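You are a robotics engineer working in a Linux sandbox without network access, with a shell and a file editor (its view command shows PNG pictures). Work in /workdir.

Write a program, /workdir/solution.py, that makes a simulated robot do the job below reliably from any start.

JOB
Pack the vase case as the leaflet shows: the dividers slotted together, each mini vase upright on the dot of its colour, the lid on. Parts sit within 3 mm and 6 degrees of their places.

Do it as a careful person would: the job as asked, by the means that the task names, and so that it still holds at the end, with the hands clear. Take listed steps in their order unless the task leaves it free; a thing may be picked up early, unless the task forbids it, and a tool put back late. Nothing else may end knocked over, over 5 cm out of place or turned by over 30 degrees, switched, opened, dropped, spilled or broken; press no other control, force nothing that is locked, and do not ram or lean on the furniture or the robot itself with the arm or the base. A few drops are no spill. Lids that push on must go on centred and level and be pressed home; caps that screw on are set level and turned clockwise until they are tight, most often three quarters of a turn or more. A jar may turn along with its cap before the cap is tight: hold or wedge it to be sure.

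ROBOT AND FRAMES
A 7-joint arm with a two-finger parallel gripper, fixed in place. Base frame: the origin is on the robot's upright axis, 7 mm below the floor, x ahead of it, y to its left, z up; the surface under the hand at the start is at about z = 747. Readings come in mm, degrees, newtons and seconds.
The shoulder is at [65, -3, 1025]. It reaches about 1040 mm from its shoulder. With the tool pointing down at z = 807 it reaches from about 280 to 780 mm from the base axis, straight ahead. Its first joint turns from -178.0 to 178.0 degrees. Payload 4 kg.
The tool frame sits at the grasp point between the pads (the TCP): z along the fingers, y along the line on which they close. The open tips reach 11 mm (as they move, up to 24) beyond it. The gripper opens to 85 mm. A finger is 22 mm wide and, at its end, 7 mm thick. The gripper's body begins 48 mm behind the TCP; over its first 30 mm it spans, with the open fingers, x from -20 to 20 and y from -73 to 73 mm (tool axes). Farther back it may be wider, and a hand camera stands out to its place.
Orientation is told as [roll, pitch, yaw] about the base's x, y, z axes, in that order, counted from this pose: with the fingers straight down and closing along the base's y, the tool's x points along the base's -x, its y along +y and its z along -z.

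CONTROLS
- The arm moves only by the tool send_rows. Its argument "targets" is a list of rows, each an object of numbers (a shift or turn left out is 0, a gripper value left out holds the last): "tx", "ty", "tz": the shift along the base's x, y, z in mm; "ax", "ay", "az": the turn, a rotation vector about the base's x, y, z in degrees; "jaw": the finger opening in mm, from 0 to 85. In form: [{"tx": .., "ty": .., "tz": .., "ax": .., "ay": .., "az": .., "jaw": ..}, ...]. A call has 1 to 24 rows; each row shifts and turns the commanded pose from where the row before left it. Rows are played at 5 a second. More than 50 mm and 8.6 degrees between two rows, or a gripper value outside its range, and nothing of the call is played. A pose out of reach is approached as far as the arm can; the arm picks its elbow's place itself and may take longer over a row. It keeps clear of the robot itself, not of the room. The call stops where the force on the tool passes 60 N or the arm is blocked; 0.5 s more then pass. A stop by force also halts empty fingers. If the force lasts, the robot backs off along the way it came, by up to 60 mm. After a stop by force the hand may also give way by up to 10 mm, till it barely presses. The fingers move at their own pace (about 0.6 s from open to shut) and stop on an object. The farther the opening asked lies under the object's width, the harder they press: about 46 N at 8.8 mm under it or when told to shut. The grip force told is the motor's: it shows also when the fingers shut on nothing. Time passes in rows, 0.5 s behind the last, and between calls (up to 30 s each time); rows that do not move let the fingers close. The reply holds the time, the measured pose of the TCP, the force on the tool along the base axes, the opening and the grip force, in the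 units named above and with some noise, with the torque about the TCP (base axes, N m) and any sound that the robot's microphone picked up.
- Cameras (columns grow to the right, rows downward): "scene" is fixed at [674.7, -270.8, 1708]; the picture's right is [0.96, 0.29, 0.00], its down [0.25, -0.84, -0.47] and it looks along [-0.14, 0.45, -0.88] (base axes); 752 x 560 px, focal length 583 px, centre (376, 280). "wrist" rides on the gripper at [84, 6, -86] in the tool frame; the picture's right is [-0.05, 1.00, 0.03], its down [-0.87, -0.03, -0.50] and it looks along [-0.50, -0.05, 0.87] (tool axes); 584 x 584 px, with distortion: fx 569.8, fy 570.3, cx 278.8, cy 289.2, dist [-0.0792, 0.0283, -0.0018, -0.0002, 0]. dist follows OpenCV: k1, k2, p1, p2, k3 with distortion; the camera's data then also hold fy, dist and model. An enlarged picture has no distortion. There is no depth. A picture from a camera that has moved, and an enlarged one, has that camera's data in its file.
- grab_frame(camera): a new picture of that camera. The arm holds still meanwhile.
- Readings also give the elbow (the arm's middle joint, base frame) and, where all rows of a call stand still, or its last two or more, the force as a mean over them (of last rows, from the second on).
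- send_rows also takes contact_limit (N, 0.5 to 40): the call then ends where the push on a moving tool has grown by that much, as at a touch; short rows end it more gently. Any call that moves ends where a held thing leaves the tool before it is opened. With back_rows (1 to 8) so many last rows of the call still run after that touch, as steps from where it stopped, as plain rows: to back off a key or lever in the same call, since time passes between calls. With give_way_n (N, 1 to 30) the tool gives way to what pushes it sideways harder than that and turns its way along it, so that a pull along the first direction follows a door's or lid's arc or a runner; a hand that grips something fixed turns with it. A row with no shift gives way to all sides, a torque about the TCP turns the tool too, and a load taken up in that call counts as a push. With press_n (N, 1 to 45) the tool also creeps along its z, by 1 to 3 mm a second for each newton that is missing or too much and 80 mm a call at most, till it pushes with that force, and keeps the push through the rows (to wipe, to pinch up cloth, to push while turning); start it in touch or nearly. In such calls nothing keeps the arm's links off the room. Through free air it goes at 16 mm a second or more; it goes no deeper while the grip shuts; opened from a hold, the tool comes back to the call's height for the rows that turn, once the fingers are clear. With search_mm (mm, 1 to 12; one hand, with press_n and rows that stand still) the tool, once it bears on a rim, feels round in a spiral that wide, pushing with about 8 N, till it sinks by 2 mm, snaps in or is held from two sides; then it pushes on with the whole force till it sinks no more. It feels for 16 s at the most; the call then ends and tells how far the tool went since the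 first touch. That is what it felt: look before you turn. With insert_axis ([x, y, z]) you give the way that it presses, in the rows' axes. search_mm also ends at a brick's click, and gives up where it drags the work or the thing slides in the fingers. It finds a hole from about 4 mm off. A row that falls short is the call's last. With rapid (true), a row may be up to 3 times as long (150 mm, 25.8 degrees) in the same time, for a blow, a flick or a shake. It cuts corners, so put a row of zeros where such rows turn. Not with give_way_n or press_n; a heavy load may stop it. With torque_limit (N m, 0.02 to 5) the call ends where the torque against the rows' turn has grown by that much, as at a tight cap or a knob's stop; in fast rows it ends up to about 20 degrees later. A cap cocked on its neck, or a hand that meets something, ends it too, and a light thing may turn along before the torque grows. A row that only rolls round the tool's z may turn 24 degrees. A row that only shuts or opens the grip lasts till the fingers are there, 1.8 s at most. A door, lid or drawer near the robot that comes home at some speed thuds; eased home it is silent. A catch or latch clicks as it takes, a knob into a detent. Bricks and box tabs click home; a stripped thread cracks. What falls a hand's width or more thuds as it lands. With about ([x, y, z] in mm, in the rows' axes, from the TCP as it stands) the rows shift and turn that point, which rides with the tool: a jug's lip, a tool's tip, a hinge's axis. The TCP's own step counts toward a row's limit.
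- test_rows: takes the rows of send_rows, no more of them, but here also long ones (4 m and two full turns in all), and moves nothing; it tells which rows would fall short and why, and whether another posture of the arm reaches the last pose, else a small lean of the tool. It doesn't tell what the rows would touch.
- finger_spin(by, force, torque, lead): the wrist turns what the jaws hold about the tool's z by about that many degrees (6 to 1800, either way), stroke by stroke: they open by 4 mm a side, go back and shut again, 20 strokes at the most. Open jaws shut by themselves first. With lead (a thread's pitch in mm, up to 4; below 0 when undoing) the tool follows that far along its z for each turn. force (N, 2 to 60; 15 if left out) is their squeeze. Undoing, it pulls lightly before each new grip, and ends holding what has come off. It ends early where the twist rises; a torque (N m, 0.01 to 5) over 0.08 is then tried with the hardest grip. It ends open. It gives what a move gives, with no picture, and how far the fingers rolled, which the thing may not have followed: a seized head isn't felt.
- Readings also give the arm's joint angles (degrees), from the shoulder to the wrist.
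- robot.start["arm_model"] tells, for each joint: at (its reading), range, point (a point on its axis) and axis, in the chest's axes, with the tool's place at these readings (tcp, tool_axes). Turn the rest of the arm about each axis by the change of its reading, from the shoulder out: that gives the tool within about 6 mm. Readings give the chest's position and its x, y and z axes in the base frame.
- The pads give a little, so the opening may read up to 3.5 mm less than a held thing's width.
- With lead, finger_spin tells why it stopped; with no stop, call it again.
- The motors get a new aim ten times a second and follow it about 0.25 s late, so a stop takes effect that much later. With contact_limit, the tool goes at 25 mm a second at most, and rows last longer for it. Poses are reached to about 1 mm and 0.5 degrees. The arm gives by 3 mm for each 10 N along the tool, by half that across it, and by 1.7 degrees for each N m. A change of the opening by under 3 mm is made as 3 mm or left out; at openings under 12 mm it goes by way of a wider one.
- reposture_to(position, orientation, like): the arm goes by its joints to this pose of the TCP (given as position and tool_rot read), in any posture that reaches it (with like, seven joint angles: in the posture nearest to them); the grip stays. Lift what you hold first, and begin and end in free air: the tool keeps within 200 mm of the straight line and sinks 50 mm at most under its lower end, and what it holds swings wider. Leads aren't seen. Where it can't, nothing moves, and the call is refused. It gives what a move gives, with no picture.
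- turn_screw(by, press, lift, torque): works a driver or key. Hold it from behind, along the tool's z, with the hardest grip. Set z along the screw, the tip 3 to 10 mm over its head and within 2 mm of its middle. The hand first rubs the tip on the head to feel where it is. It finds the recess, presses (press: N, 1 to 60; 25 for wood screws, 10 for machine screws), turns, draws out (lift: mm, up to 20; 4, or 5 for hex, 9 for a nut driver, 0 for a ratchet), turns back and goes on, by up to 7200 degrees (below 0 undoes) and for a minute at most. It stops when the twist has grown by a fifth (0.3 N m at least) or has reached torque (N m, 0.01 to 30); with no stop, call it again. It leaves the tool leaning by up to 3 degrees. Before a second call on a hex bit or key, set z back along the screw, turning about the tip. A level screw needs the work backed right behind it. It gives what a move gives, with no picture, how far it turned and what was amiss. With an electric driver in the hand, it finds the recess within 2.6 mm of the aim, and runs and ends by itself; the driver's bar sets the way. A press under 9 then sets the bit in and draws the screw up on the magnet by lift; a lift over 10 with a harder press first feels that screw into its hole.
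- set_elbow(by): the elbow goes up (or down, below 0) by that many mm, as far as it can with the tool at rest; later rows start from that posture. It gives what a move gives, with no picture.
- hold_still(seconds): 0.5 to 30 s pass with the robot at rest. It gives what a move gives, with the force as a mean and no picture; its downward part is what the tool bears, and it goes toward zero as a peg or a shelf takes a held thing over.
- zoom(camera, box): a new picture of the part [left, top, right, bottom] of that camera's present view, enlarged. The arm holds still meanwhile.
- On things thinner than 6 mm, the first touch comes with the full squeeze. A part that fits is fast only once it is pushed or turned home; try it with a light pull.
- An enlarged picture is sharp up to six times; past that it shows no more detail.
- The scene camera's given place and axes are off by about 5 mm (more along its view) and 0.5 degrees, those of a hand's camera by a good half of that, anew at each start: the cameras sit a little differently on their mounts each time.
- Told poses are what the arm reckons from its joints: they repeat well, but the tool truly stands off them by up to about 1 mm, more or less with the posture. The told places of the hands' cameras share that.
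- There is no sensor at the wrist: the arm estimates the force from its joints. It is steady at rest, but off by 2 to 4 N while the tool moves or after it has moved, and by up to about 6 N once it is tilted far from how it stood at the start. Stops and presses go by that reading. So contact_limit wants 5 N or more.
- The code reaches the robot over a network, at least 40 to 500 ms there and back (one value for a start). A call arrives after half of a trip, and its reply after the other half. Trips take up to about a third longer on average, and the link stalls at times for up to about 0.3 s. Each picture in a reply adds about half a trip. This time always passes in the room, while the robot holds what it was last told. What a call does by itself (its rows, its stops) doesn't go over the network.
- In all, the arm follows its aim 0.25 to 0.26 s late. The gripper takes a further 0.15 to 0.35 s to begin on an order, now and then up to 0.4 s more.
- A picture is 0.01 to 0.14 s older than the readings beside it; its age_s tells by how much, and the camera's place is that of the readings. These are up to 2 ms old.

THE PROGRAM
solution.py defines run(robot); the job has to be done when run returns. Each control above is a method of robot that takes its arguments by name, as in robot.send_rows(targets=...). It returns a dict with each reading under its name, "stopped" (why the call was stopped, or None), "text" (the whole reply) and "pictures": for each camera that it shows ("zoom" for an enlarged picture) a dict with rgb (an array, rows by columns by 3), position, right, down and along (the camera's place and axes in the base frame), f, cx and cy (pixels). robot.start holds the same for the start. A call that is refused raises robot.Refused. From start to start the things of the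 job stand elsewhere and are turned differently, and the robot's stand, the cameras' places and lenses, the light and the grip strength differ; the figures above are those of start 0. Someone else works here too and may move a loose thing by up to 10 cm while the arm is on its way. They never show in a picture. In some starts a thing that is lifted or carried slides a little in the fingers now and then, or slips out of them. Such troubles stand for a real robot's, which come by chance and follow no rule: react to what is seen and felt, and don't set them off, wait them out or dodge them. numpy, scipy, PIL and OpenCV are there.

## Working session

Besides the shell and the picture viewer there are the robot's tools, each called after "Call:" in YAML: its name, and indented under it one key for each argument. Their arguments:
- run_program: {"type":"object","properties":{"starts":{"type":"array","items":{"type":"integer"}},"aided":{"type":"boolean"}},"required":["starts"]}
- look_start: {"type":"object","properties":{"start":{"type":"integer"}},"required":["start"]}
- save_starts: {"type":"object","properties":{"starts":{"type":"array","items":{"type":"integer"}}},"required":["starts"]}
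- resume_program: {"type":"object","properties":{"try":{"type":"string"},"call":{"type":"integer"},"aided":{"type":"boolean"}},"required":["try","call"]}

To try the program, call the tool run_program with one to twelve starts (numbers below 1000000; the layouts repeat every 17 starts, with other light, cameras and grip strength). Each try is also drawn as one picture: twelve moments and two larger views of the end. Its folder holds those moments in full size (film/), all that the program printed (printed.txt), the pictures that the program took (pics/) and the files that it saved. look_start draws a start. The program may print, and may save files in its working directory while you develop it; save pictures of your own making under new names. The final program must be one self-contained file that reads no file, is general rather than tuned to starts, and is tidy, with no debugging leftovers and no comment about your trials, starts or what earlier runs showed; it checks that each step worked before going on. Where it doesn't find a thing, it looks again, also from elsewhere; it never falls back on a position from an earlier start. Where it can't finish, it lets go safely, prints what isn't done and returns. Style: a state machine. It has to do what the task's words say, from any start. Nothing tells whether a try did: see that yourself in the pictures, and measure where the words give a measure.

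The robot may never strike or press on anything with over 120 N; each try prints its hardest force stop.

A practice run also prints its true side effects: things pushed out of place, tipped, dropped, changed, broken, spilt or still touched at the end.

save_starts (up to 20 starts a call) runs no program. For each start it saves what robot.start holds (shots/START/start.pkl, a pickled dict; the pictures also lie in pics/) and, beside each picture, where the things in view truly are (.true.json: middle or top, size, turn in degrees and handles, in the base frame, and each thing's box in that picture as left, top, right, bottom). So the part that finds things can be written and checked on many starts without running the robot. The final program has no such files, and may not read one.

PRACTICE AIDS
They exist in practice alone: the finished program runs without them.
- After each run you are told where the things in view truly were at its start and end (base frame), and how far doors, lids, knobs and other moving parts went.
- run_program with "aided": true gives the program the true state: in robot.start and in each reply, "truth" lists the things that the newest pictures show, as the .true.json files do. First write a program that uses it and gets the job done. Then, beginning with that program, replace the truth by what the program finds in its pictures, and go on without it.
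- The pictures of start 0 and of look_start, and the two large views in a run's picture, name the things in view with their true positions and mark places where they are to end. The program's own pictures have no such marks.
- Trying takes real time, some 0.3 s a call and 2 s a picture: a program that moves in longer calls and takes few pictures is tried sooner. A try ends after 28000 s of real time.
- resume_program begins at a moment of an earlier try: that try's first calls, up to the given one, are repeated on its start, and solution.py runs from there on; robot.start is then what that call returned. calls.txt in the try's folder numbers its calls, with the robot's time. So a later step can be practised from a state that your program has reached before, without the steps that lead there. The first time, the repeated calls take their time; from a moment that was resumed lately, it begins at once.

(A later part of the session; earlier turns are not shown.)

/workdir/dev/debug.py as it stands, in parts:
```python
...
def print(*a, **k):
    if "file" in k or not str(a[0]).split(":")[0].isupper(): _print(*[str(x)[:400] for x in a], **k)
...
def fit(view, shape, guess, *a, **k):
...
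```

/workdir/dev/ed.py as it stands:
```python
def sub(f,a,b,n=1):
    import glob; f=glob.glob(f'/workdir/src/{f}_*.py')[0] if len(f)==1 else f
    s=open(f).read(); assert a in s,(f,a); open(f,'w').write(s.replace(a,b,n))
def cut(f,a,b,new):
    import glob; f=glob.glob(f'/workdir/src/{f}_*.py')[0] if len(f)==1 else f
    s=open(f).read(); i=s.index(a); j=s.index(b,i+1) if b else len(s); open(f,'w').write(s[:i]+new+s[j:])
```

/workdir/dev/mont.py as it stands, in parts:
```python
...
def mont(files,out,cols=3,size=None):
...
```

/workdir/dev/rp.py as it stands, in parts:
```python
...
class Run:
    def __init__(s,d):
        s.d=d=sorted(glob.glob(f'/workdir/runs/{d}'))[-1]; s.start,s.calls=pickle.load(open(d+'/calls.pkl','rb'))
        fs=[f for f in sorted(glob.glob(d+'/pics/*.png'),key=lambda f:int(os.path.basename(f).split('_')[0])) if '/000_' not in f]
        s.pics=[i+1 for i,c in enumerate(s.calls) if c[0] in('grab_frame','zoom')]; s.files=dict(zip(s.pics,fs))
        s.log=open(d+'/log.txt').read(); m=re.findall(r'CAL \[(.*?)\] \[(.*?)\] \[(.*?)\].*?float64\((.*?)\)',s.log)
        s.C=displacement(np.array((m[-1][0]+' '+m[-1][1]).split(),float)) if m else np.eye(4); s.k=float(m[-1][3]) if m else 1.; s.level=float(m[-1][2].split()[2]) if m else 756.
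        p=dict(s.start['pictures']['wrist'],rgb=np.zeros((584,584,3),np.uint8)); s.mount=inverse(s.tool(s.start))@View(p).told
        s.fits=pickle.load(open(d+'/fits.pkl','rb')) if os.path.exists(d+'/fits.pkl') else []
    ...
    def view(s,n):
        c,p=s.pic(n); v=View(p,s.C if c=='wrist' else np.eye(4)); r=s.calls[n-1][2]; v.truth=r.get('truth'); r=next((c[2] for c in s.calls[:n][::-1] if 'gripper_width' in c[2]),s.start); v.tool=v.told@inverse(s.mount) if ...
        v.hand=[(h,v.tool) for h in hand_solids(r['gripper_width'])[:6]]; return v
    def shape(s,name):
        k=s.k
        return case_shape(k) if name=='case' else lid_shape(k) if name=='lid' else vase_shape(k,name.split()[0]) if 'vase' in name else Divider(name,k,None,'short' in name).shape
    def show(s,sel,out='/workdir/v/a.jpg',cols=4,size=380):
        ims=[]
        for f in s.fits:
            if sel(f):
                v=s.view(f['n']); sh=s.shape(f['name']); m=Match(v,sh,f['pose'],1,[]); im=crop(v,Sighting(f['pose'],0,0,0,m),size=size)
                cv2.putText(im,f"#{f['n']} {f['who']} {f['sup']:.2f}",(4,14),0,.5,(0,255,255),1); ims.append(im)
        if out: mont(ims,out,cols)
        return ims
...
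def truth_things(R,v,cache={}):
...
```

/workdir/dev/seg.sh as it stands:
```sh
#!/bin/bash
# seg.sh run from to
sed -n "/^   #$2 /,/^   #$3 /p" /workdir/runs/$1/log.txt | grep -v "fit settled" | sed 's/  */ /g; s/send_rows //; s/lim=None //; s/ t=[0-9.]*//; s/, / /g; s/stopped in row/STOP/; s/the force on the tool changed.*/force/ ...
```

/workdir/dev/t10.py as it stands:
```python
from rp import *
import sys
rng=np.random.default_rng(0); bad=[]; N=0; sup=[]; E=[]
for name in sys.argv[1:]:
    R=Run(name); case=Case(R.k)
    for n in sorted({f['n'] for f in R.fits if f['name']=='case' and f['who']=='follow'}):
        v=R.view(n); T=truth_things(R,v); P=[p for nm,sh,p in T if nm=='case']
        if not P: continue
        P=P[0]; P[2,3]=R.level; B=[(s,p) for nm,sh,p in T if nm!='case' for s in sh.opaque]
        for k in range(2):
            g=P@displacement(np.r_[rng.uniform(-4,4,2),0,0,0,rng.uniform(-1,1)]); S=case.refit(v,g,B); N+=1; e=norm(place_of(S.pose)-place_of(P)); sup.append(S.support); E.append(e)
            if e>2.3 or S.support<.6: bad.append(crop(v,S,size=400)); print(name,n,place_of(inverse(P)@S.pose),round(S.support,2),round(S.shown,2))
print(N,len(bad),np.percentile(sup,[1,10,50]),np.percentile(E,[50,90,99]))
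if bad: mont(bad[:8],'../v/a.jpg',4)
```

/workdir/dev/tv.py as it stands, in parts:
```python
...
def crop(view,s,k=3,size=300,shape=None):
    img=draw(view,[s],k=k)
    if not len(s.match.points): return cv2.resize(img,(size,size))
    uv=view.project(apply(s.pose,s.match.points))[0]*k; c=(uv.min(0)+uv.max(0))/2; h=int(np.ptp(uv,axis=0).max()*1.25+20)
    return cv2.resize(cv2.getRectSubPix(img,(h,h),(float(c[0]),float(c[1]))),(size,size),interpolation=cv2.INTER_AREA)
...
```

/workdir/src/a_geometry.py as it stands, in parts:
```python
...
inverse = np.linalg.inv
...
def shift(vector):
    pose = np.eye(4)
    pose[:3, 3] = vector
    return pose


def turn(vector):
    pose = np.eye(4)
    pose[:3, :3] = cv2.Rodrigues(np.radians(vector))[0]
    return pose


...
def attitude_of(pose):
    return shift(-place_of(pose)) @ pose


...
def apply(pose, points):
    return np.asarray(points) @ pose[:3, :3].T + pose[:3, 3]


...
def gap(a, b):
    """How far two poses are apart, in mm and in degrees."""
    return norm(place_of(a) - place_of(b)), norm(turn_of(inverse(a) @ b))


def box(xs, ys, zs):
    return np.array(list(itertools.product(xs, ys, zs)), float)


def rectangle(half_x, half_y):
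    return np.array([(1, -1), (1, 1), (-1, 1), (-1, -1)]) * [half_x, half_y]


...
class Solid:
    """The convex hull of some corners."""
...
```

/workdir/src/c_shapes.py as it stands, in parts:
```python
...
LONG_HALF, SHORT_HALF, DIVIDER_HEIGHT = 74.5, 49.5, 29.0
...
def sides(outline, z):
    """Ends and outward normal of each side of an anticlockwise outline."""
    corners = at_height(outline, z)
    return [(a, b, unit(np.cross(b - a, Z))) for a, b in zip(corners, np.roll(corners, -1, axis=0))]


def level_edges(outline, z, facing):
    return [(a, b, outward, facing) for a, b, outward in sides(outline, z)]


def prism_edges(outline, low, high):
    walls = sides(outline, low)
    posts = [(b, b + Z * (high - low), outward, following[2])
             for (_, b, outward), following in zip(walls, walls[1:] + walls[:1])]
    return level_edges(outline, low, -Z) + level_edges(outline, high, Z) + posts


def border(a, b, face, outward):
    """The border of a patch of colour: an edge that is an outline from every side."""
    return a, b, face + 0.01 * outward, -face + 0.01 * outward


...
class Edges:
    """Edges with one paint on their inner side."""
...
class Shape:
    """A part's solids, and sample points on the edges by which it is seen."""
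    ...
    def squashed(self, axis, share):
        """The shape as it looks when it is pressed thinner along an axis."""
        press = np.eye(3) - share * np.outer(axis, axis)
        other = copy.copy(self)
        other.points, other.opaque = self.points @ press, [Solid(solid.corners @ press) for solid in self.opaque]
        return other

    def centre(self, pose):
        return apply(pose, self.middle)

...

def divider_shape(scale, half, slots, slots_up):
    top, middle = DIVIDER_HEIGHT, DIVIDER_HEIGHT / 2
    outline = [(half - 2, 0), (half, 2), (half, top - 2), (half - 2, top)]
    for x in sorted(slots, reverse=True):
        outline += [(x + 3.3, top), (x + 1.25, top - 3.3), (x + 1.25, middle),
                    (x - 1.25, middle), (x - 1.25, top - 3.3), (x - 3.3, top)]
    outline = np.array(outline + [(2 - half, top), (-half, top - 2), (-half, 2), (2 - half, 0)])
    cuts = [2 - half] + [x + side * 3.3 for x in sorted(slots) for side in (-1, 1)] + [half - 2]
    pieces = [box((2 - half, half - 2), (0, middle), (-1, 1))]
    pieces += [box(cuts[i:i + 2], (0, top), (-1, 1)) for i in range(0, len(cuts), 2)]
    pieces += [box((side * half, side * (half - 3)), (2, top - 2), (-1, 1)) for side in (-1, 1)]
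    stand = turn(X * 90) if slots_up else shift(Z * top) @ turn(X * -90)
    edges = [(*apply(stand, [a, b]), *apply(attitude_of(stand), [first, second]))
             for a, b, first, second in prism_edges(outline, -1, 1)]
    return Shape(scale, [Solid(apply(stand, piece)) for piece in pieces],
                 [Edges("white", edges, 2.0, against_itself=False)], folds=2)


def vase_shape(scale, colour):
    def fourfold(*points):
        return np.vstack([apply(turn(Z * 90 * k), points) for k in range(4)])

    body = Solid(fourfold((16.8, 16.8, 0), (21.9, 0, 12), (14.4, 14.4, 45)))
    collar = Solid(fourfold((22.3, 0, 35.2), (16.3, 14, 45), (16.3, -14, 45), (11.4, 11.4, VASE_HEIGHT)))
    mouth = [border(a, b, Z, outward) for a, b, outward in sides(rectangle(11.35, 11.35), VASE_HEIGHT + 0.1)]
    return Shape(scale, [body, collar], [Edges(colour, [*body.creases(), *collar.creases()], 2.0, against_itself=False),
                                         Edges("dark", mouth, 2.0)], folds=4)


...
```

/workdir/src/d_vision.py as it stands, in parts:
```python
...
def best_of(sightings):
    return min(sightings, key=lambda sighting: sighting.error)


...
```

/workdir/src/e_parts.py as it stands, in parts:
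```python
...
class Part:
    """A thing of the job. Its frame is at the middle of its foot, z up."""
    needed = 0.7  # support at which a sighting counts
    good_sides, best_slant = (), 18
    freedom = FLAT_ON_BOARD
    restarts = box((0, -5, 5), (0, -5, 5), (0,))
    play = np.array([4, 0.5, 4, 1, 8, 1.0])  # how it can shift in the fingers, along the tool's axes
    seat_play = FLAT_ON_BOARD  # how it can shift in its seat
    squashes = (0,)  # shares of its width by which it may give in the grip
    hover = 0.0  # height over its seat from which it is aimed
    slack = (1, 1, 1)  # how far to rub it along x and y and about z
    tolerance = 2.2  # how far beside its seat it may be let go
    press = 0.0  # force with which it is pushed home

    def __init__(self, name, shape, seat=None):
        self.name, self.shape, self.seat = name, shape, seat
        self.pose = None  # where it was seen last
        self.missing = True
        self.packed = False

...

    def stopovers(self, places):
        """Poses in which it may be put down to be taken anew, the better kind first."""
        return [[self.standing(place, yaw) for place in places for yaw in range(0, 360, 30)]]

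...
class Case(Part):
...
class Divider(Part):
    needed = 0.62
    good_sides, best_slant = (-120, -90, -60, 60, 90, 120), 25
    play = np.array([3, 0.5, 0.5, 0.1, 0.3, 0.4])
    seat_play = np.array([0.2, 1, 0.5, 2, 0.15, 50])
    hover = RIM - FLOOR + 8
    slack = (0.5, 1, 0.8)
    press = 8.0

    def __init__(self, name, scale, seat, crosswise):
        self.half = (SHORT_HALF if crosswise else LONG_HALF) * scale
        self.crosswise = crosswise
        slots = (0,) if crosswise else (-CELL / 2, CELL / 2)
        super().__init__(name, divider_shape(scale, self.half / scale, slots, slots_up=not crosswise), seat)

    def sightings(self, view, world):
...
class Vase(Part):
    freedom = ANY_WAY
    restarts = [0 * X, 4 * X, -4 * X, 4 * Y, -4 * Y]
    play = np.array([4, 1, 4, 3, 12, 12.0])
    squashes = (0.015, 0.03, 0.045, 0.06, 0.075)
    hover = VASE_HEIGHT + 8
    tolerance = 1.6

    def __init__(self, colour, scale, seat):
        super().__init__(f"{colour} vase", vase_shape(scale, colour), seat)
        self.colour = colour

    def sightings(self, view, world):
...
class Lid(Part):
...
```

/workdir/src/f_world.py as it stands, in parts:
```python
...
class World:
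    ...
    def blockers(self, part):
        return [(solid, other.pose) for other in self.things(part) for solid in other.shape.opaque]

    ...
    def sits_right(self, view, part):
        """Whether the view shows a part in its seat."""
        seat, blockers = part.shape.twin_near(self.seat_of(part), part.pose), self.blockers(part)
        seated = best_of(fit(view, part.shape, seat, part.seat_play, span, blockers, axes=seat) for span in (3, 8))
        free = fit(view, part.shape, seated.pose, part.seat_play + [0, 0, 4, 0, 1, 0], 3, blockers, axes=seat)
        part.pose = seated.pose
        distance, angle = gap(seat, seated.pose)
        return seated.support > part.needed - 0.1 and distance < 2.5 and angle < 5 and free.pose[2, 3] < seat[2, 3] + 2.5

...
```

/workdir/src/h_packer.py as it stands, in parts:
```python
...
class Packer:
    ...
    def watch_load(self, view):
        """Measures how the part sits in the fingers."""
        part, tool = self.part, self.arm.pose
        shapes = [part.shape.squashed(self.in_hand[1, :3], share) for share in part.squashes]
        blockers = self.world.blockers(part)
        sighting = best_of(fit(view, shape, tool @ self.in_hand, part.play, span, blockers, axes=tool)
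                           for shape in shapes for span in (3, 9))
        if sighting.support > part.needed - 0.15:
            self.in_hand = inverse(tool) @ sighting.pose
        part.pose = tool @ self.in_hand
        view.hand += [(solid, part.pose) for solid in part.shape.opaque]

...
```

Call:
run_program:
  starts: [0,1,2,3,5,7,8,10,13,14]
  aided: true

```text
start 0: the program ran to its end; ended at 625 s after 338 calls; force stops 0; side effects: case lid is still touched; picture: runs/011_start0/film.png
truly, at the start (base frame, mm): vase case middle [475.0, 169.0, 772.0], turned -155.0 degrees; long divider middle [606.0, 319.0, 770.0], turned 131.0 degrees; short divider middle [444.0, 452.0, 770.0], turned 117.0 degrees; short divider middle [495.0, 483.0, 770.0], turned 146.0 degrees; red mini vase middle [715.0, 19.0, 783.0], turned -30.0 degrees; orange mini vase middle [775.0, 183.0, 783.0], turned -117.0 degrees; yellow mini vase middle [601.0, -50.0, 783.0], turned 179.0 degrees; green mini vase middle [612.0, 54.0, 783.0], turned -64.0 degrees; blue mini vase middle [822.0, 112.0, 783.0], turned 175.0 degrees; purple mini vase middle [604.0, 125.0, 783.0], turned -69.0 degrees; clear case lid middle [287.0, 450.0, 787.0], turned 124.0 degrees; blue project board middle [545.0, 268.0, 756.0], turned -51.0 degrees
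truly, at the end (base frame, mm): vase case middle [472.0, 173.0, 772.0], turned -157.0 degrees; long divider middle [471.0, 173.0, 776.0], turned -157.0 degrees; short divider middle [448.0, 163.0, 776.0], turned -67.0 degrees; short divider middle [494.0, 183.0, 776.0], turned 113.0 degrees; red mini vase middle [527.0, 170.0, 789.0], turned -67.0 degrees; orange mini vase middle [482.0, 150.0, 789.0], turned -157.0 degrees; yellow mini vase middle [435.0, 131.0, 789.0], turned -157.0 degrees; green mini vase middle [508.0, 215.0, 789.0], turned -67.0 degrees; blue mini vase middle [461.0, 196.0, 789.0], turned 113.0 degrees; purple mini vase middle [416.0, 176.0, 789.0], turned -68.0 degrees; clear case lid middle [516.0, 191.0, 854.0], turned 23.0 degrees; blue project board middle [545.0, 268.0, 756.0], turned -51.0 degrees; vase case leaflet middle [787.0, 478.0, 880.0], turned -37.0 degrees
Not done: lid

start 1: the program ran to its end; ended at 87 s after 59 calls; force stops 0; side effects: none; picture: runs/011_start1/film.png
truly, at the start (base frame, mm): vase case middle [607.0, 268.0, 766.0], turned -90.0 degrees; long divider middle [686.0, 377.0, 764.0], turned 135.0 degrees; short divider middle [493.0, 485.0, 764.0], turned 139.0 degrees; short divider middle [536.0, 509.0, 764.0], turned 138.0 degrees; red mini vase middle [497.0, 154.0, 772.0], turned -160.0 degrees; orange mini vase middle [789.0, -54.0, 777.0], turned -89.0 degrees; yellow mini vase middle [676.0, 36.0, 777.0], turned 132.0 degrees; green mini vase middle [780.0, 259.0, 777.0], turned 33.0 degrees; blue mini vase middle [732.0, 163.0, 777.0], turned -34.0 degrees; purple mini vase middle [906.0, 138.0, 777.0], turned 97.0 degrees; clear case lid middle [333.0, 448.0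, 781.0], turned -98.0 degrees
truly, at the end (base frame, mm): vase case middle [607.0, 268.0, 766.0], turned -90.0 degrees; long divider middle [686.0, 377.0, 764.0], turned 135.0 degrees; short divider middle [493.0, 485.0, 764.0], turned 139.0 degrees; short divider middle [536.0, 509.0, 764.0], turned 138.0 degrees; red mini vase middle [497.0, 154.0, 772.0], turned -160.0 degrees; orange mini vase middle [789.0, -54.0, 777.0], turned -89.0 degrees; yellow mini vase middle [676.0, 36.0, 777.0], turned 132.0 degrees; green mini vase middle [780.0, 259.0, 777.0], turned 33.0 degrees; blue mini vase middle [732.0, 163.0, 777.0], turned -34.0 degrees; purple mini vase middle [906.0, 138.0, 777.0], turned 97.0 degrees; clear case lid middle [333.0, 448.0, 781.0], turned -98.0 degrees; blue project board middle [613.0, 297.0, 749.0], turned -45.0 degrees; vase case leaflet middle [856.0, 466.0, 874.0], turned -43.0 degrees
Not done: long divider, first short divider, second short divider, yellow vase, orange vase, red vase, purple vase, blue vase, green vase, lid

start 2: the program ran to its end; ended at 552 s after 297 calls; force stops 0; side effects: none; picture: runs/011_start2/film.png
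truly, at the start (base frame, mm): vase case middle [436.0, 296.0, 770.0], turned -132.0 degrees; long divider middle [519.0, 372.0, 768.0], turned 132.0 degrees; short divider middle [359.0, 503.0, 768.0], turned 132.0 degrees; short divider middle [385.0, 515.0, 768.0], turned 137.0 degrees; red mini vase middle [760.0, 5.0, 766.0], turned 67.0 degrees; orange mini vase middle [625.0, -93.0, 772.0], turned -51.0 degrees; yellow mini vase middle [736.0, 128.0, 780.0], turned -62.0 degrees; green mini vase middle [543.0, -66.0, 775.0], turned -4.0 degrees; blue mini vase middle [369.0, 175.0, 780.0], turned -72.0 degrees; purple mini vase middle [622.0, 156.0, 780.0], turned -34.0 degrees; clear case lid middle [231.0, 479.0, 784.0], turned -23.0 degrees; blue project board middle [450.0, 310.0, 753.0], turned -48.0 degrees
truly, at the end (base frame, mm): vase case middle [438.0, 297.0, 770.0], turned -133.0 degrees; long divider middle [438.0, 297.0, 773.0], turned -133.0 degrees; short divider middle [454.0, 315.0, 773.0], turned -43.0 degrees; short divider middle [421.0, 279.0, 773.0], turned -43.0 degrees; red mini vase middle [488.0, 316.0, 785.0], turned -132.0 degrees; orange mini vase middle [456.0, 280.0, 785.0], turned -43.0 degrees; yellow mini vase middle [423.0, 245.0, 785.0], turned -43.0 degrees; green mini vase middle [454.0, 349.0, 785.0], turned 137.0 degrees; blue mini vase middle [421.0, 314.0, 785.0], turned -43.0 degrees; purple mini vase middle [388.0, 278.0, 785.0], turned -42.0 degrees; clear case lid middle [437.0, 297.0, 806.0], turned -133.0 degrees; blue project board middle [450.0, 310.0, 753.0], turned -48.0 degrees; vase case leaflet middle [674.0, 520.0, 878.0], turned -46.0 degrees

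start 3: the program ran to its end; ended at 793 s after 347 calls; force stops 0; side effects: case lid is still touched; picture: runs/011_start3/film.png
truly, at the start (base frame, mm): vase case middle [435.0, 126.0, 764.0], turned 135.0 degrees; long divider middle [640.0, 266.0, 763.0], turned 130.0 degrees; short divider middle [486.0, 382.0, 763.0], turned 129.0 degrees; short divider middle [534.0, 395.0, 763.0], turned 131.0 degrees; red mini vase middle [733.0, 63.0, 775.0], turned 172.0 degrees; orange mini vase middle [695.0, -4.0, 775.0], turned -107.0 degrees; yellow mini vase middle [504.0, 33.0, 775.0], turned 5.0 degrees; green mini vase middle [835.0, 15.0, 775.0], turned -124.0 degrees; blue mini vase middle [691.0, -190.0, 775.0], turned -99.0 degrees; purple mini vase middle [750.0, 156.0, 775.0], turned -41.0 degrees; clear case lid middle [347.0, 369.0, 779.0], turned -4.0 degrees; blue project board middle [569.0, 180.0, 748.0], turned -51.0 degrees
truly, at the end (base frame, mm): vase case middle [446.0, 116.0, 764.0], turned 127.0 degrees; long divider middle [446.0, 116.0, 768.0], turned 127.0 degrees; short divider middle [431.0, 136.0, 768.0], turned 37.0 degrees; short divider middle [461.0, 96.0, 768.0], turned -143.0 degrees; red mini vase middle [457.0, 61.0, 781.0], turned -143.0 degrees; orange mini vase middle [427.0, 100.0, 781.0], turned -53.0 degrees; yellow mini vase middle [398.0, 140.0, 781.0], turned 37.0 degrees; green mini vase middle [494.0, 91.0, 781.0], turned -144.0 degrees; blue mini vase middle [466.0, 131.0, 781.0], turned 37.0 degrees; purple mini vase middle [436.0, 169.0, 781.0], turned -53.0 degrees; clear case lid middle [446.0, 116.0, 802.0], turned -52.0 degrees; blue project board middle [569.0, 180.0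, 748.0], turned -51.0 degrees
Not done: lid

start 5: the program ran to its end; ended at 686 s after 313 calls; force stops 0; side effects: none; picture: runs/011_start5/film.png
truly, at the start (base frame, mm): vase case middle [528.0, 266.0, 757.0], turned -146.0 degrees; long divider middle [609.0, 371.0, 755.0], turned 128.0 degrees; short divider middle [429.0, 487.0, 755.0], turned 134.0 degrees; short divider middle [464.0, 512.0, 755.0], turned 132.0 degrees; red mini vase middle [689.0, 248.0, 767.0], turned 34.0 degrees; orange mini vase middle [500.0, 65.0, 763.0], turned -61.0 degrees; yellow mini vase middle [829.0, 120.0, 767.0], turned -114.0 degrees; green mini vase middle [375.0, 302.0, 767.0], turned 96.0 degrees; blue mini vase middle [651.0, -24.0, 767.0], turned 94.0 degrees; purple mini vase middle [776.0, 176.0, 767.0], turned -145.0 degrees; clear case lid middle [259.0, 478.0, 772.0], turned -12.0 degrees; blue project board middle [532.0, 293.0, 740.0], turned -46.0 degrees
truly, at the end (base frame, mm): vase case middle [527.0, 266.0, 757.0], turned -146.0 degrees; long divider middle [528.0, 267.0, 761.0], turned -146.0 degrees; short divider middle [507.0, 253.0, 761.0], turned -56.0 degrees; short divider middle [549.0, 281.0, 761.0], turned -56.0 degrees; red mini vase middle [582.0, 274.0, 773.0], turned 34.0 degrees; orange mini vase middle [541.0, 245.0, 773.0], turned -55.0 degrees; yellow mini vase middle [499.0, 218.0, 773.0], turned -146.0 degrees; green mini vase middle [554.0, 315.0, 773.0], turned 34.0 degrees; blue mini vase middle [514.0, 288.0, 773.0], turned 33.0 degrees; purple mini vase middle [472.0, 260.0, 773.0], turned -146.0 degrees; clear case lid middle [527.0, 266.0, 795.0], turned 34.0 degrees; blue project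 board middle [532.0, 293.0, 740.0], turned -46.0 degrees; vase case leaflet middle [668.0, 582.0, 865.0], turned -42.0 degrees

start 7: the program ran to its end; ended at 587 s after 298 calls; force stops 0; side effects: case cross0 is still touched; picture: runs/011_start7/film.png
truly, at the start (base frame, mm): vase case middle [485.0, 255.0, 764.0], turned 120.0 degrees; long divider middle [623.0, 379.0, 762.0], turned 133.0 degrees; short divider middle [436.0, 485.0, 762.0], turned 134.0 degrees; short divider middle [487.0, 505.0, 762.0], turned 134.0 degrees; red mini vase middle [870.0, 127.0, 775.0], turned 86.0 degrees; orange mini vase middle [736.0, 235.0, 775.0], turned -45.0 degrees; yellow mini vase middle [542.0, 101.0, 775.0], turned -174.0 degrees; green mini vase middle [717.0, -65.0, 775.0], turned 113.0 degrees; blue mini vase middle [661.0, -2.0, 775.0], turned 2.0 degrees; purple mini vase middle [798.0, 46.0, 775.0], turned 115.0 degrees; clear case lid middle [347.0, 447.0, 779.0], turned -48.0 degrees; blue project board middle [553.0, 288.0, 747.0], turned -48.0 degrees
truly, at the end (base frame, mm): vase case middle [487.0, 257.0, 764.0], turned 120.0 degrees; long divider middle [487.0, 257.0, 768.0], turned -60.0 degrees; short divider middle [475.0, 280.0, 801.0], turned 30.0 degrees; short divider middle [475.0, 279.0, 768.0], turned 22.0 degrees; red mini vase middle [870.0, 127.0, 775.0], turned 86.0 degrees; orange mini vase middle [736.0, 236.0, 775.0], turned -45.0 degrees; yellow mini vase middle [542.0, 101.0, 775.0], turned -174.0 degrees; green mini vase middle [717.0, -65.0, 775.0], turned 113.0 degrees; blue mini vase middle [661.0, -2.0, 775.0], turned 2.0 degrees; purple mini vase middle [798.0, 46.0, 775.0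], turned 115.0 degrees; clear case lid middle [347.0, 447.0, 779.0], turned -48.0 degrees; blue project board middle [553.0, 289.0, 747.0], turned -48.0 degrees; vase case leaflet middle [782.0, 498.0, 871.0], turned -43.0 degrees
Not done: first short divider, second short divider, yellow vase, orange vase, red vase, purple vase, blue vase, green vase, lid

start 8: the program ran to its end; ended at 511 s after 275 calls; force stops 0; side effects: case cross0 is still touched; picture: runs/011_start8/film.png
truly, at the start (base frame, mm): vase case middle [464.0, 265.0, 766.0], turned -64.0 degrees; long divider middle [582.0, 364.0, 764.0], turned 132.0 degrees; short divider middle [421.0, 495.0, 764.0], turned 132.0 degrees; short divider middle [442.0, 532.0, 764.0], turned 130.0 degrees; red mini vase middle [793.0, 62.0, 776.0], turned -48.0 degrees; orange mini vase middle [713.0, 272.0, 776.0], turned 161.0 degrees; yellow mini vase middle [630.0, 239.0, 776.0], turned 114.0 degrees; green mini vase middle [765.0, -69.0, 762.0], turned -149.0 degrees; blue mini vase middle [549.0, -8.0, 771.0], turned 4.0 degrees; purple mini vase middle [511.0, 111.0, 776.0], turned 94.0 degrees; clear case lid middle [306.0, 467.0, 780.0], turned -81.0 degrees
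truly, at the end (base frame, mm): vase case middle [512.0, 298.0, 766.0], turned -64.0 degrees; long divider middle [512.0, 297.0, 782.0], turned -64.0 degrees; short divider middle [522.0, 277.0, 796.0], turned 26.0 degrees; short divider middle [442.0, 532.0, 764.0], turned 130.0 degrees; red mini vase middle [793.0, 62.0, 776.0], turned -48.0 degrees; orange mini vase middle [713.0, 272.0, 776.0], turned 161.0 degrees; yellow mini vase middle [630.0, 239.0, 776.0], turned 114.0 degrees; green mini vase middle [765.0, -69.0, 762.0], turned -149.0 degrees; blue mini vase middle [549.0, -8.0, 771.0], turned 4.0 degrees; purple mini vase middle [511.0, 111.0, 776.0], turned 94.0 degrees; clear case lid middle [306.0, 467.0, 780.0], turned -81.0 degrees; blue project board middle [513.0, 302.0, 749.0], turned -48.0 degrees; vase case leaflet middle [792.0, 476.0, 874.0], turned -47.0 degrees
Not done: first short divider, second short divider, yellow vase, orange vase, red vase, purple vase, blue vase, green vase, lid

start 10: the program ran to its end; ended at 380 s after 200 calls; force stops 0; side effects: none; picture: runs/011_start10/film.png
truly, at the start (base frame, mm): vase case middle [446.0, 221.0, 764.0], turned -74.0 degrees; long divider middle [621.0, 342.0, 762.0], turned 132.0 degrees; short divider middle [460.0, 465.0, 762.0], turned 137.0 degrees; short divider middle [473.0, 513.0, 762.0], turned 131.0 degrees; red mini vase middle [673.0, 180.0, 774.0], turned -14.0 degrees; orange mini vase middle [626.0, -10.0, 770.0], turned -87.0 degrees; yellow mini vase middle [886.0, 93.0, 774.0], turned -19.0 degrees; green mini vase middle [568.0, 80.0, 774.0], turned -19.0 degrees; blue mini vase middle [705.0, 1.0, 774.0], turned 129.0 degrees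; purple mini vase middle [760.0, 165.0, 774.0], turned -137.0 degrees; clear case lid middle [255.0, 423.0, 778.0], turned 75.0 degrees
truly, at the end (base frame, mm): vase case middle [447.0, 218.0, 764.0], turned -74.0 degrees; long divider middle [447.0, 218.0, 768.0], turned -74.0 degrees; short divider middle [460.0, 465.0, 762.0], turned 137.0 degrees; short divider middle [453.0, 195.0, 768.0], turned 16.0 degrees; red mini vase middle [673.0, 180.0, 774.0], turned -14.0 degrees; orange mini vase middle [626.0, -10.0, 770.0], turned -87.0 degrees; yellow mini vase middle [886.0, 93.0, 774.0], turned -19.0 degrees; green mini vase middle [568.0, 80.0, 774.0], turned -19.0 degrees; blue mini vase middle [705.0, 1.0, 774.0], turned 129.0 degrees; purple mini vase middle [760.0, 165.0, 774.0], turned -137.0 degrees; clear case lid middle [255.0, 423.0, 778.0], turned 75.0 degrees; blue project board middle [570.0, 280.0, 747.0], turned -43.0 degrees
Not done: first short divider, second short divider, yellow vase, orange vase, red vase, purple vase, blue vase, green vase, lid

start 13: the program ran to its end; ended at 544 s after 251 calls; force stops 0; side effects: case long is still touched; picture: runs/011_start13/film.png
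truly, at the start (base frame, mm): vase case middle [329.0, 328.0, 774.0], turned 84.0 degrees; long divider middle [446.0, 484.0, 772.0], turned 141.0 degrees; short divider middle [280.0, 604.0, 772.0], turned 140.0 degrees; short divider middle [294.0, 633.0, 772.0], turned 158.0 degrees; red mini vase middle [670.0, 376.0, 785.0], turned 111.0 degrees; orange mini vase middle [246.0, 454.0, 785.0], turned 139.0 degrees; yellow mini vase middle [532.0, 257.0, 785.0], turned -7.0 degrees; green mini vase middle [664.0, 104.0, 785.0], turned -40.0 degrees; blue mini vase middle [569.0, 84.0, 785.0], turned 87.0 degrees; purple mini vase middle [644.0, 204.0, 785.0], turned -117.0 degrees; clear case lid middle [128.0, 504.0, 789.0], turned 65.0 degrees; blue project board middle [404.0, 419.0, 757.0], turned -40.0 degrees
truly, at the end (base frame, mm): vase case middle [332.0, 327.0, 774.0], turned 85.0 degrees; long divider middle [332.0, 320.0, 803.0], turned 85.0 degrees; short divider middle [280.0, 604.0, 772.0], turned 140.0 degrees; short divider middle [294.0, 633.0, 772.0], turned 158.0 degrees; red mini vase middle [670.0, 376.0, 785.0], turned 111.0 degrees; orange mini vase middle [246.0, 454.0, 785.0], turned 139.0 degrees; green mini vase middle [664.0, 104.0, 785.0], turned -40.0 degrees; blue mini vase middle [569.0, 84.0, 785.0], turned 87.0 degrees; purple mini vase middle [645.0, 204.0, 785.0], turned -117.0 degrees; clear case lid middle [129.0, 504.0, 789.0], turned 65.0 degrees; blue project board middle [404.0, 419.0, 757.0], turned -40.0 degrees; vase case leaflet middle [531.0, 699.0, 881.0], turned -44.0 degrees
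Not done: long divider, first short divider, second short divider, yellow vase, orange vase, red vase, purple vase, blue vase, green vase, lid

start 14: the program ran to its end; ended at 583 s after 311 calls; force stops 0; side effects: case cross1 is still touched; picture: runs/011_start14/film.png
truly, at the start (base frame, mm): vase case middle [459.0, 243.0, 770.0], turned -51.0 degrees; long divider middle [590.0, 320.0, 769.0], turned 132.0 degrees; short divider middle [443.0, 459.0, 769.0], turned 133.0 degrees; short divider middle [442.0, 497.0, 769.0], turned 138.0 degrees; red mini vase middle [685.0, 47.0, 781.0], turned -12.0 degrees; orange mini vase middle [525.0, -26.0, 777.0], turned -76.0 degrees; yellow mini vase middle [781.0, 58.0, 781.0], turned -47.0 degrees; green mini vase middle [440.0, 101.0, 781.0], turned 173.0 degrees; blue mini vase middle [551.0, 83.0, 781.0], turned 40.0 degrees; purple mini vase middle [782.0, -123.0, 766.0], turned -104.0 degrees; clear case lid middle [237.0, 453.0, 785.0], turned -146.0 degrees; blue project board middle [517.0, 256.0, 753.0], turned -48.0 degrees; vase case leaflet middle [694.0, 488.0, 878.0], turned -46.0 degrees
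truly, at the end (base frame, mm): vase case middle [466.0, 249.0, 770.0], turned -53.0 degrees; long divider middle [467.0, 249.0, 774.0], turned 127.0 degrees; short divider middle [482.0, 229.0, 774.0], turned 37.0 degrees; short divider middle [452.0, 268.0, 791.0], turned 37.0 degrees; red mini vase middle [685.0, 47.0, 781.0], turned -12.0 degrees; orange mini vase middle [522.0, -25.0, 777.0], turned -77.0 degrees; yellow mini vase middle [781.0, 58.0, 781.0], turned -47.0 degrees; green mini vase middle [440.0, 101.0, 781.0], turned 173.0 degrees; blue mini vase middle [552.0, 83.0, 781.0], turned 40.0 degrees; purple mini vase middle [782.0, -123.0, 766.0], turned -104.0 degrees; clear case lid middle [237.0, 454.0, 785.0], turned -146.0 degrees; blue project board middle [517.0, 256.0, 753.0], turned -48.0 degrees; vase case leaflet middle [694.0, 488.0, 878.0], turned -46.0 degrees
Not done: second short divider, yellow vase, orange vase, red vase, purple vase, blue vase, green vase, lid
```

```bash
cd /workdir/dev; python summ.py 011
```

```text
011_start0 NOT DONE   #84 seat:first short does not go down; #234 carry:held thing left tool; commanded pos; #312 carry:case is no longer where it was x7
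      slides: #57 first e[0 0 0] t[-6  0  1] 0/0.2; #61 first e[-1  0  0] t[-5  0  0] 0/0.2; #68 first e[-2  0  0] t[-5 -1  1] 0/0.2; #75 first e[-3  0  0] t[-6  0  1] 0/0.3 14
011_start1 NOT DONE   #29 grasp:long cannot be gripped where it is x7
011_start2 lid   #30 grasp:long is no longer where it was; #83 grasp:held thing left tool; commanded pose
011_start3 NOT DONE   #263 seat:case is no longer where it was x7
      slides: #136 red e[ 0  0 -1] t[ 0 -1  1] 0/1.5 1
011_start5 lid   #247 check:blue does not sit right
      slides: #239 blue e[-2  0  1] t[1 1 0] 0/2.9; #242 blue e[-3  0  1] t[0 1 0] 2/1.8 2
011_start7 NOT DONE   #66 check:first short does not sit right; #118 seat:first short does not go down x6
011_start8 NOT DONE   #26 calibrate:views of case do not agree; #98 check:first short does not sit right x2; #129 grasp:first short is no longer where it was; #175 seat:first short does not go down; #206 check:first short does not sit right x2; #275 seat:first short does not go down
      slides: #268 first e[1 0 0] t[ 0 -1 -2] 0/0.3; #275 first e[1 0 0] t[ 0  0 -2] 0/0.2 2
011_start10 NOT DONE   #69 check:first short does not sit right; #83 grasp:first short is no longer where it was; #110 check:first short does not sit right x4; #200 find:first short is not clear to see
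      slides: #101 first e[1 0 0] t[ 2  0 -4] 0/0.1; #104 first e[ 1 -1  0] t[ 2  0 -4] 0/0.1; #157 first e[1 0 0] t[ 2  0 -4] 0/0.1; #160 first e[ 1 -1  0] t[ 1  0 -4] 0/0.1 4
011_start13 NOT DONE   #45 check:long does not sit right; #57 grasp:long is no longer where it was; #107 seat:long does not go down x5
      slides: #75 long e[0 0 0] t[-8  0 -6] 0/0.3; #79 long e[0 0 0] t[-8  0 -6] 0/0.3; #86 long e[0 0 0] t[-8  0 -6] 0/0.2; #93 long e[0 0 0] t[-7 -1 -6] 0/0.3 30
011_start14 NOT DONE   #33 find:long is not clear to see; #101 check:second short does not sit right x2; #141 find:second short is not clear to see; #185 check:second short does not sit right; #239 seat:second short does not go down x3
      slides: #119 second e[1 0 0] t[ 1  0 -6] 0/0.3; #123 second e[1 0 0] t[ 1  0 -7] 0/0.2; #126 second e[1 0 0] t[ 2  0 -6] 0/0.2; #165 second e[1 0 0] t[ 2  0 -5] 0/0.2 25
```

```bash
cd /workdir/dev; for a in "7 66" "8 98" "10 69" "13 45" "14 101"; do set -- $a; ./seg.sh 011_start$1 $2 $(($2+1)) | grep -E "^ (= [lfs]|sits)" | paste - -; done; python -c "
from rp import *
ims=[]
for s,n,w in ((7,66,'sits'),(8,98,'sits'),(10,69,'sits'),(13,45,'sits'),(14,101,'sits'),(0,57,'load'),(13,75,'load'),(2,30,'follow'),(14,33,'follow')): ims+=Run(f'011_start{s}').show(lambda f:f['who']==w and f['n']==n and 'div' in f['name'],out=None,size=480)[:1]
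mont(ims,'../v/a.jpg',3)"
```

```text
 = first short divider [469.32 279.68 753.49] ERR [-2.17 -0.17 0.29] yaw 0.5 lean 3.9/0	 sits [ 0. -3.01 0.07] [-3.84 -0. 0.2 ]
 = first short divider [515.36 291.14 755.4 ] ERR [ 0.68 -2.54 0.37] yaw 0.1 lean 6.1/0	 sits [-0. -3.67 0.14] [-6.06 -0. -0.31]
 = first short divider [452.39 191.88 754.11] ERR [ 0.81 -2.09 0.12] yaw 0.2 lean 8.6/0	 sits [-0.01 4.77 0.25] [8.57 0. 0.11]
 = long divider [324.33 328.43 763.58] ERR [-2.05 0.17 -0.01] yaw 0.1 lean 10.4/0	 sits [-0. -5.04 0.35] [-10.39 -0. 0.04]
 = second short divider [442.17 265.66 759.68] ERR [-1.69 1.25 0.2 ] yaw -0.2 lean 7.1/0	 sits [-0. 3.35 0.15] [ 7.11 -0. 0.37]
```

View /workdir/v/a.jpg

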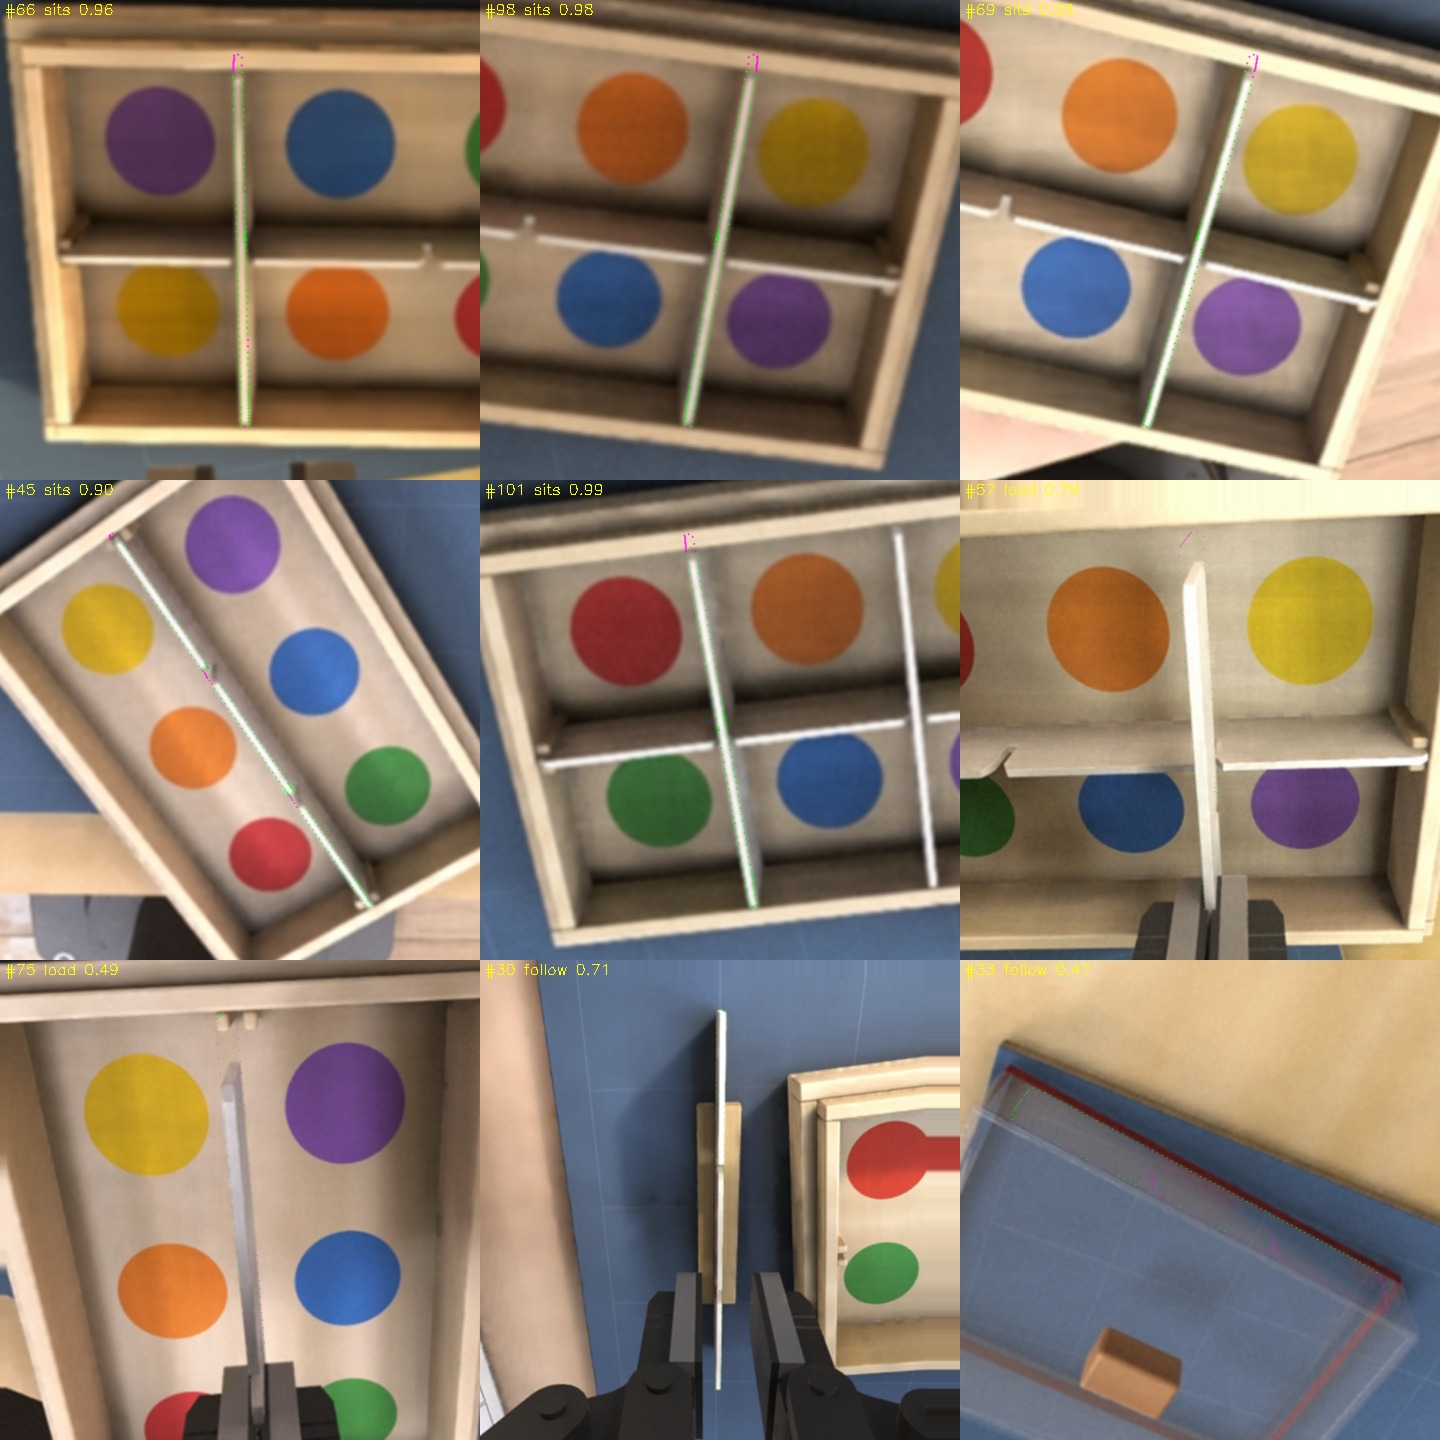

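```bash
cd /workdir/dev
python - <<'E'
from ed import *
cut('c','def divider_shape','def vase_shape','''def divider_shapes(scale, half, slots, slots_up):
    """The divider as it shows in the open, and as it shows in the case: by its lit top alone."""
    top, middle = DIVIDER_HEIGHT, DIVIDER_HEIGHT / 2
    outline = [(half - 2, 0), (half, 2), (half, top - 2), (half - 2, top)]
    for x in sorted(slots, reverse=True):
        outline += [(x + 3.3, top), (x + 1.25, top - 3.3), (x + 1.25, middle),
                    (x - 1.25, middle), (x - 1.25, top - 3.3), (x - 3.3, top)]
    outline = np.array(outline + [(2 - half, top), (-half, top - 2), (-half, 2), (2 - half, 0)])
    cuts = [2 - half] + [x + side * 3.3 for x in sorted(slots) for side in (-1, 1)] + [half - 2]
    teeth = list(zip(cuts[::2], cuts[1::2]))
    pieces = [box((2 - half, half - 2), (0, middle), (-1, 1)), *(box(tooth, (0, top), (-1, 1)) for tooth in teeth)]
    pieces += [box((side * half, side * (half - 3)), (2, top - 2), (-1, 1)) for side in (-1, 1)]
    stand = turn(X * 90) if slots_up else shift(Z * top) @ turn(X * -90)
    solids = [Solid(apply(stand, piece)) for piece in pieces]

    def stood(edges):
        return [(*apply(stand, [a, b]), *apply(attitude_of(stand), [first, second])) for a, b, first, second in edges]

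    faces = Edges("white", stood(level_edges(outline, -1, -Z) + level_edges(outline, 1, Z)), 2.0, against_itself=False)
    tips = Edges("white", stood(post for post in posts(outline, -0.6, 0.6) if abs(post[0][0]) > half - 3), 0.1, False)
    strips = [border(a, b, Z, outward) for left, right in (teeth if slots_up else [(cuts[0], cuts[-1])])
              for a, b, outward in sides(rectangle((right - left) / 2, 1) + [(left + right) / 2, 0], top)]
    return Shape(scale, solids, [faces, tips], folds=2), Shape(scale, solids, [Edges("light", strips, 2.0)], folds=2)


''')
cut('c','def prism_edges','def border','''def posts(outline, low, high):
    walls = sides(outline, low)
    return [(b, b + Z * (high - low), outward, following[2])
            for (_, b, outward), following in zip(walls, walls[1:] + walls[:1])]


def prism_edges(outline, low, high):
    return level_edges(outline, low, -Z) + level_edges(outline, high, Z) + posts(outline, low, high)


''')
sub('e',"        super().__init__(name, divider_shape(scale, self.half / scale, slots, slots_up=not crosswise), seat)\n",
'''        shape, in_case = divider_shapes(scale, self.half / scale, slots, slots_up=not crosswise)
        super().__init__(name, shape, seat)
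        self.seated_shape = in_case
''')
sub('e',"        self.pose = None  #","        self.seated_shape = shape\n        self.pose = None  #")
sub('e','''    def stopovers(self''','''    def refit_held(self, view, tool, in_hand, blockers):
        """Fits the part in the fingers, where it may have slid and may be squashed."""
        shapes = [self.shape.squashed(in_hand[1, :3], share) for share in self.squashes]
        slid = best_of(fit(view, shapes[0], tool @ shift(slide) @ in_hand, self.play, 2.4, blockers, tool)
                       for slide in self.slides)
        guess = shift(self.shape.centre(slid.pose) - self.shape.centre(tool @ in_hand)) @ tool @ in_hand
        return best_of([slid, *(fit(view, shape, guess, self.play, 2.4, blockers, tool) for shape in shapes[1:])])

    def stopovers(self''')
sub('e',"    seat_play = FLAT","    slides = box((0, -4, 4, -8, 8), (0,), (0, 5))\n    seat_play = FLAT")
sub('e',"    seat_play = np.array([0.2, 1, 0.5, 2, 0.15, 50])","    slides = box(np.arange(-12.5, 13, 2.5), (0,), (0,))\n    seat_play = np.array([0.2, 5, 0.1, 0.1, 0.1, 50])")
sub('e',"(0.015, 0.03, 0.045, 0.06, 0.075)","(0.045, 0.015, 0.03, 0.06, 0.075)")
cut('h',"        shapes = [part.shape.squashed","        if sighting.support > part.needed - 0.15","        sighting = part.refit_held(view, tool, self.in_hand, self.world.blockers(part))\n")
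sub('f',"fit(view, part.shape, seat, part.seat_play","fit(view, part.seated_shape, seat, part.seat_play")
sub('f',"fit(view, part.shape, seated.pose, part.seat_play","fit(view, part.seated_shape, seated.pose, part.seat_play")
E
cat >> rp.py <<'E'
def mkpart(R,name):
    k=R.k; return Case(k) if name=='case' else Lid(k,None) if name=='lid' else Vase(name.split()[0],k,None) if 'vase' in name else Divider(name,k,None,'short' in name)
def runs(pat): return [Run(os.path.basename(d)) for p in pat.split() for d in sorted(glob.glob(f'/workdir/runs/{p}*'))]
E
cat > t11.py <<'E'
from rp import *
import sys
rng=np.random.default_rng(0); bad=[]; sup=[]; E=[]
for R in runs(sys.argv[2]):
    P={}; cnt=collections.Counter()
    for f in R.fits:
        if f['who']!='load' or sys.argv[1] not in f['name']: continue
        cnt[f['name']]+=1
        if cnt[f['name']]>4: continue
        v=R.view(f['n']); part=P.get(f['name']) or P.setdefault(f['name'],mkpart(R,f['name'])); T=truth_things(R,v)
        me=min(T,key=lambda t:gap(t[2],f['pose'])[0]+100*(t[0] not in f['name'])); B=[(s,t[2]) for t in T if t is not me for s in t[1].opaque]
        h=inverse(v.tool)@f['guess']; dx=(apply(inverse(v.tool),me[1].centre(me[2]))-part.shape.centre(h)); h=shift(X*dx[0])@h
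        if abs(dx[2])>20: continue
        for d in (-7,0,6):
            S=part.refit_held(v,v.tool,shift(X*d)@h,B); e=part.shape.centre(inverse(v.tool)@S.pose)[0]-part.shape.centre(h)[0]; sup.append(S.support); E.append(abs(e))
            if abs(e)>1.8:
                print(R.d[-7:],f['n'],f['name'][:5],d,round(e,1),round(S.support,2),'h',round(f['pose'][2,3]-R.level),end=' | ')
                if not bad or bad[-1][0]!=f['n']: bad.append((f['n'],crop(v,S,size=400)))
print('\n',len(E),len(bad),np.percentile(sup,[1,10,50]),np.percentile(E,[50,90,99]))
if bad: mont([b[1] for b in bad[:8]],'../v/a.jpg',4)
E
time python t11.py div 011
```

```text
_start0 57 first 0 9.8 0.89 h 41 | _start0 57 first 6 15.5 0.89 h 41 | _start0 61 first 0 12.3 0.86 h 37 | _start0 61 first 6 13.3 0.89 h 37 | _start0 68 first 0 9.7 0.86 h 37 | _start0 68 first 6 13.3 0.89 h 37 | _start0 75 first 0 9.9 0.89 h 37 | _start0 75 first 6 13.3 0.89 h 37 | _start0 113 secon -7 3.0 0.62 h 6 | start10 39 long  -7 6.7 0.56 h 40 | start10 39 long  0 6.7 0.56 h 40 | start10 39 long  6 6.9 0.57 h 40 | start10 60 first -7 5.5 0.79 h 40 | start10 60 first 0 5.5 0.81 h 40 | start10 60 first 6 5.5 0.79 h 40 | start10 63 first 6 15.8 0.83 h 6 | start13 36 long  -7 3.9 0.67 h 42 | start13 36 long  0 3.9 0.67 h 42 | start13 36 long  6 3.9 0.67 h 42 | start13 39 long  -7 5.2 0.86 h 7 | start13 39 long  0 5.2 0.86 h 7 | start13 39 long  6 5.2 0.86 h 7 | start13 75 long  -7 5.7 0.48 h 41 | start13 75 long  0 12.4 0.59 h 41 | start13 75 long  6 12.4 0.59 h 41 | start13 79 long  -7 6.7 0.49 h 30 | start13 79 long  0 13.3 0.49 h 30 | start13 79 long  6 13.3 0.49 h 30 | start14 72 first -7 -3.0 1.0 h 40 | start14 72 first 0 -3.0 1.0 h 40 | start14 72 first 6 -3.0 1.0 h 40 | start14 92 secon -7 -2.9 0.99 h 41 | start14 92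 secon 0 -2.9 0.99 h 41 | start14 92 secon 6 -2.9 0.99 h 41 | start14 119 secon -7 -3.5 1.0 h 40 | start14 119 secon 0 3.0 0.94 h 40 | start14 119 secon 6 3.1 0.94 h 40 | _start2 47 long  -7 4.8 0.93 h 6 | _start3 56 first -7 5.4 0.92 h 41 | _start3 56 first 0 7.4 0.91 h 41 | _start3 56 first 6 15.7 0.95 h 41 | _start3 76 secon -7 2.7 0.97 h 41 | _start3 76 secon 0 4.7 0.97 h 41 | _start3 76 secon 6 10.8 0.96 h 41 | _start3 79 secon 0 7.5 0.9 h 6 | _start5 57 first -7 5.3 0.95 h 40 | _start5 57 first 0 9.8 0.97 h 40 | _start5 57 first 6 5.8 0.97 h 40 | _start5 78 secon 6 8.3 0.97 h 41 | _start7 60 first 0 2.3 1.0 h 7 | _start7 60 first 6 5.9 1.0 h 7 | _start7 86 first 0 2.4 1.0 h 40 | _start7 86 first 6 10.8 1.0 h 40 | _start7 90 first -7 5.5 0.99 h 39 | _start7 90 first 0 12.2 1.0 h 39 | _start7 90 first 6 8.3 1.0 h 39 | _start8 65 long  -7 4.0 0.85 h 40 | _start8 65 long  0 4.0 0.85 h 40 | _start8 65 long  6 4.0 0.85 h 40 | _start8 69 long  -7 3.5 0.84 h 34 | _start8 69 long  0 3.5 0.84 h 34 | _start8 69 long  6 3.5 0.85 h 34 | _start8 115 first 0 -2.1 0.97 h 5 | 
 171 27 [0.49 0.64 0.94] [ 0.85  9.68 15.53]
real	0m17.841s
user	0m18.183s
sys	0m0.180s
```

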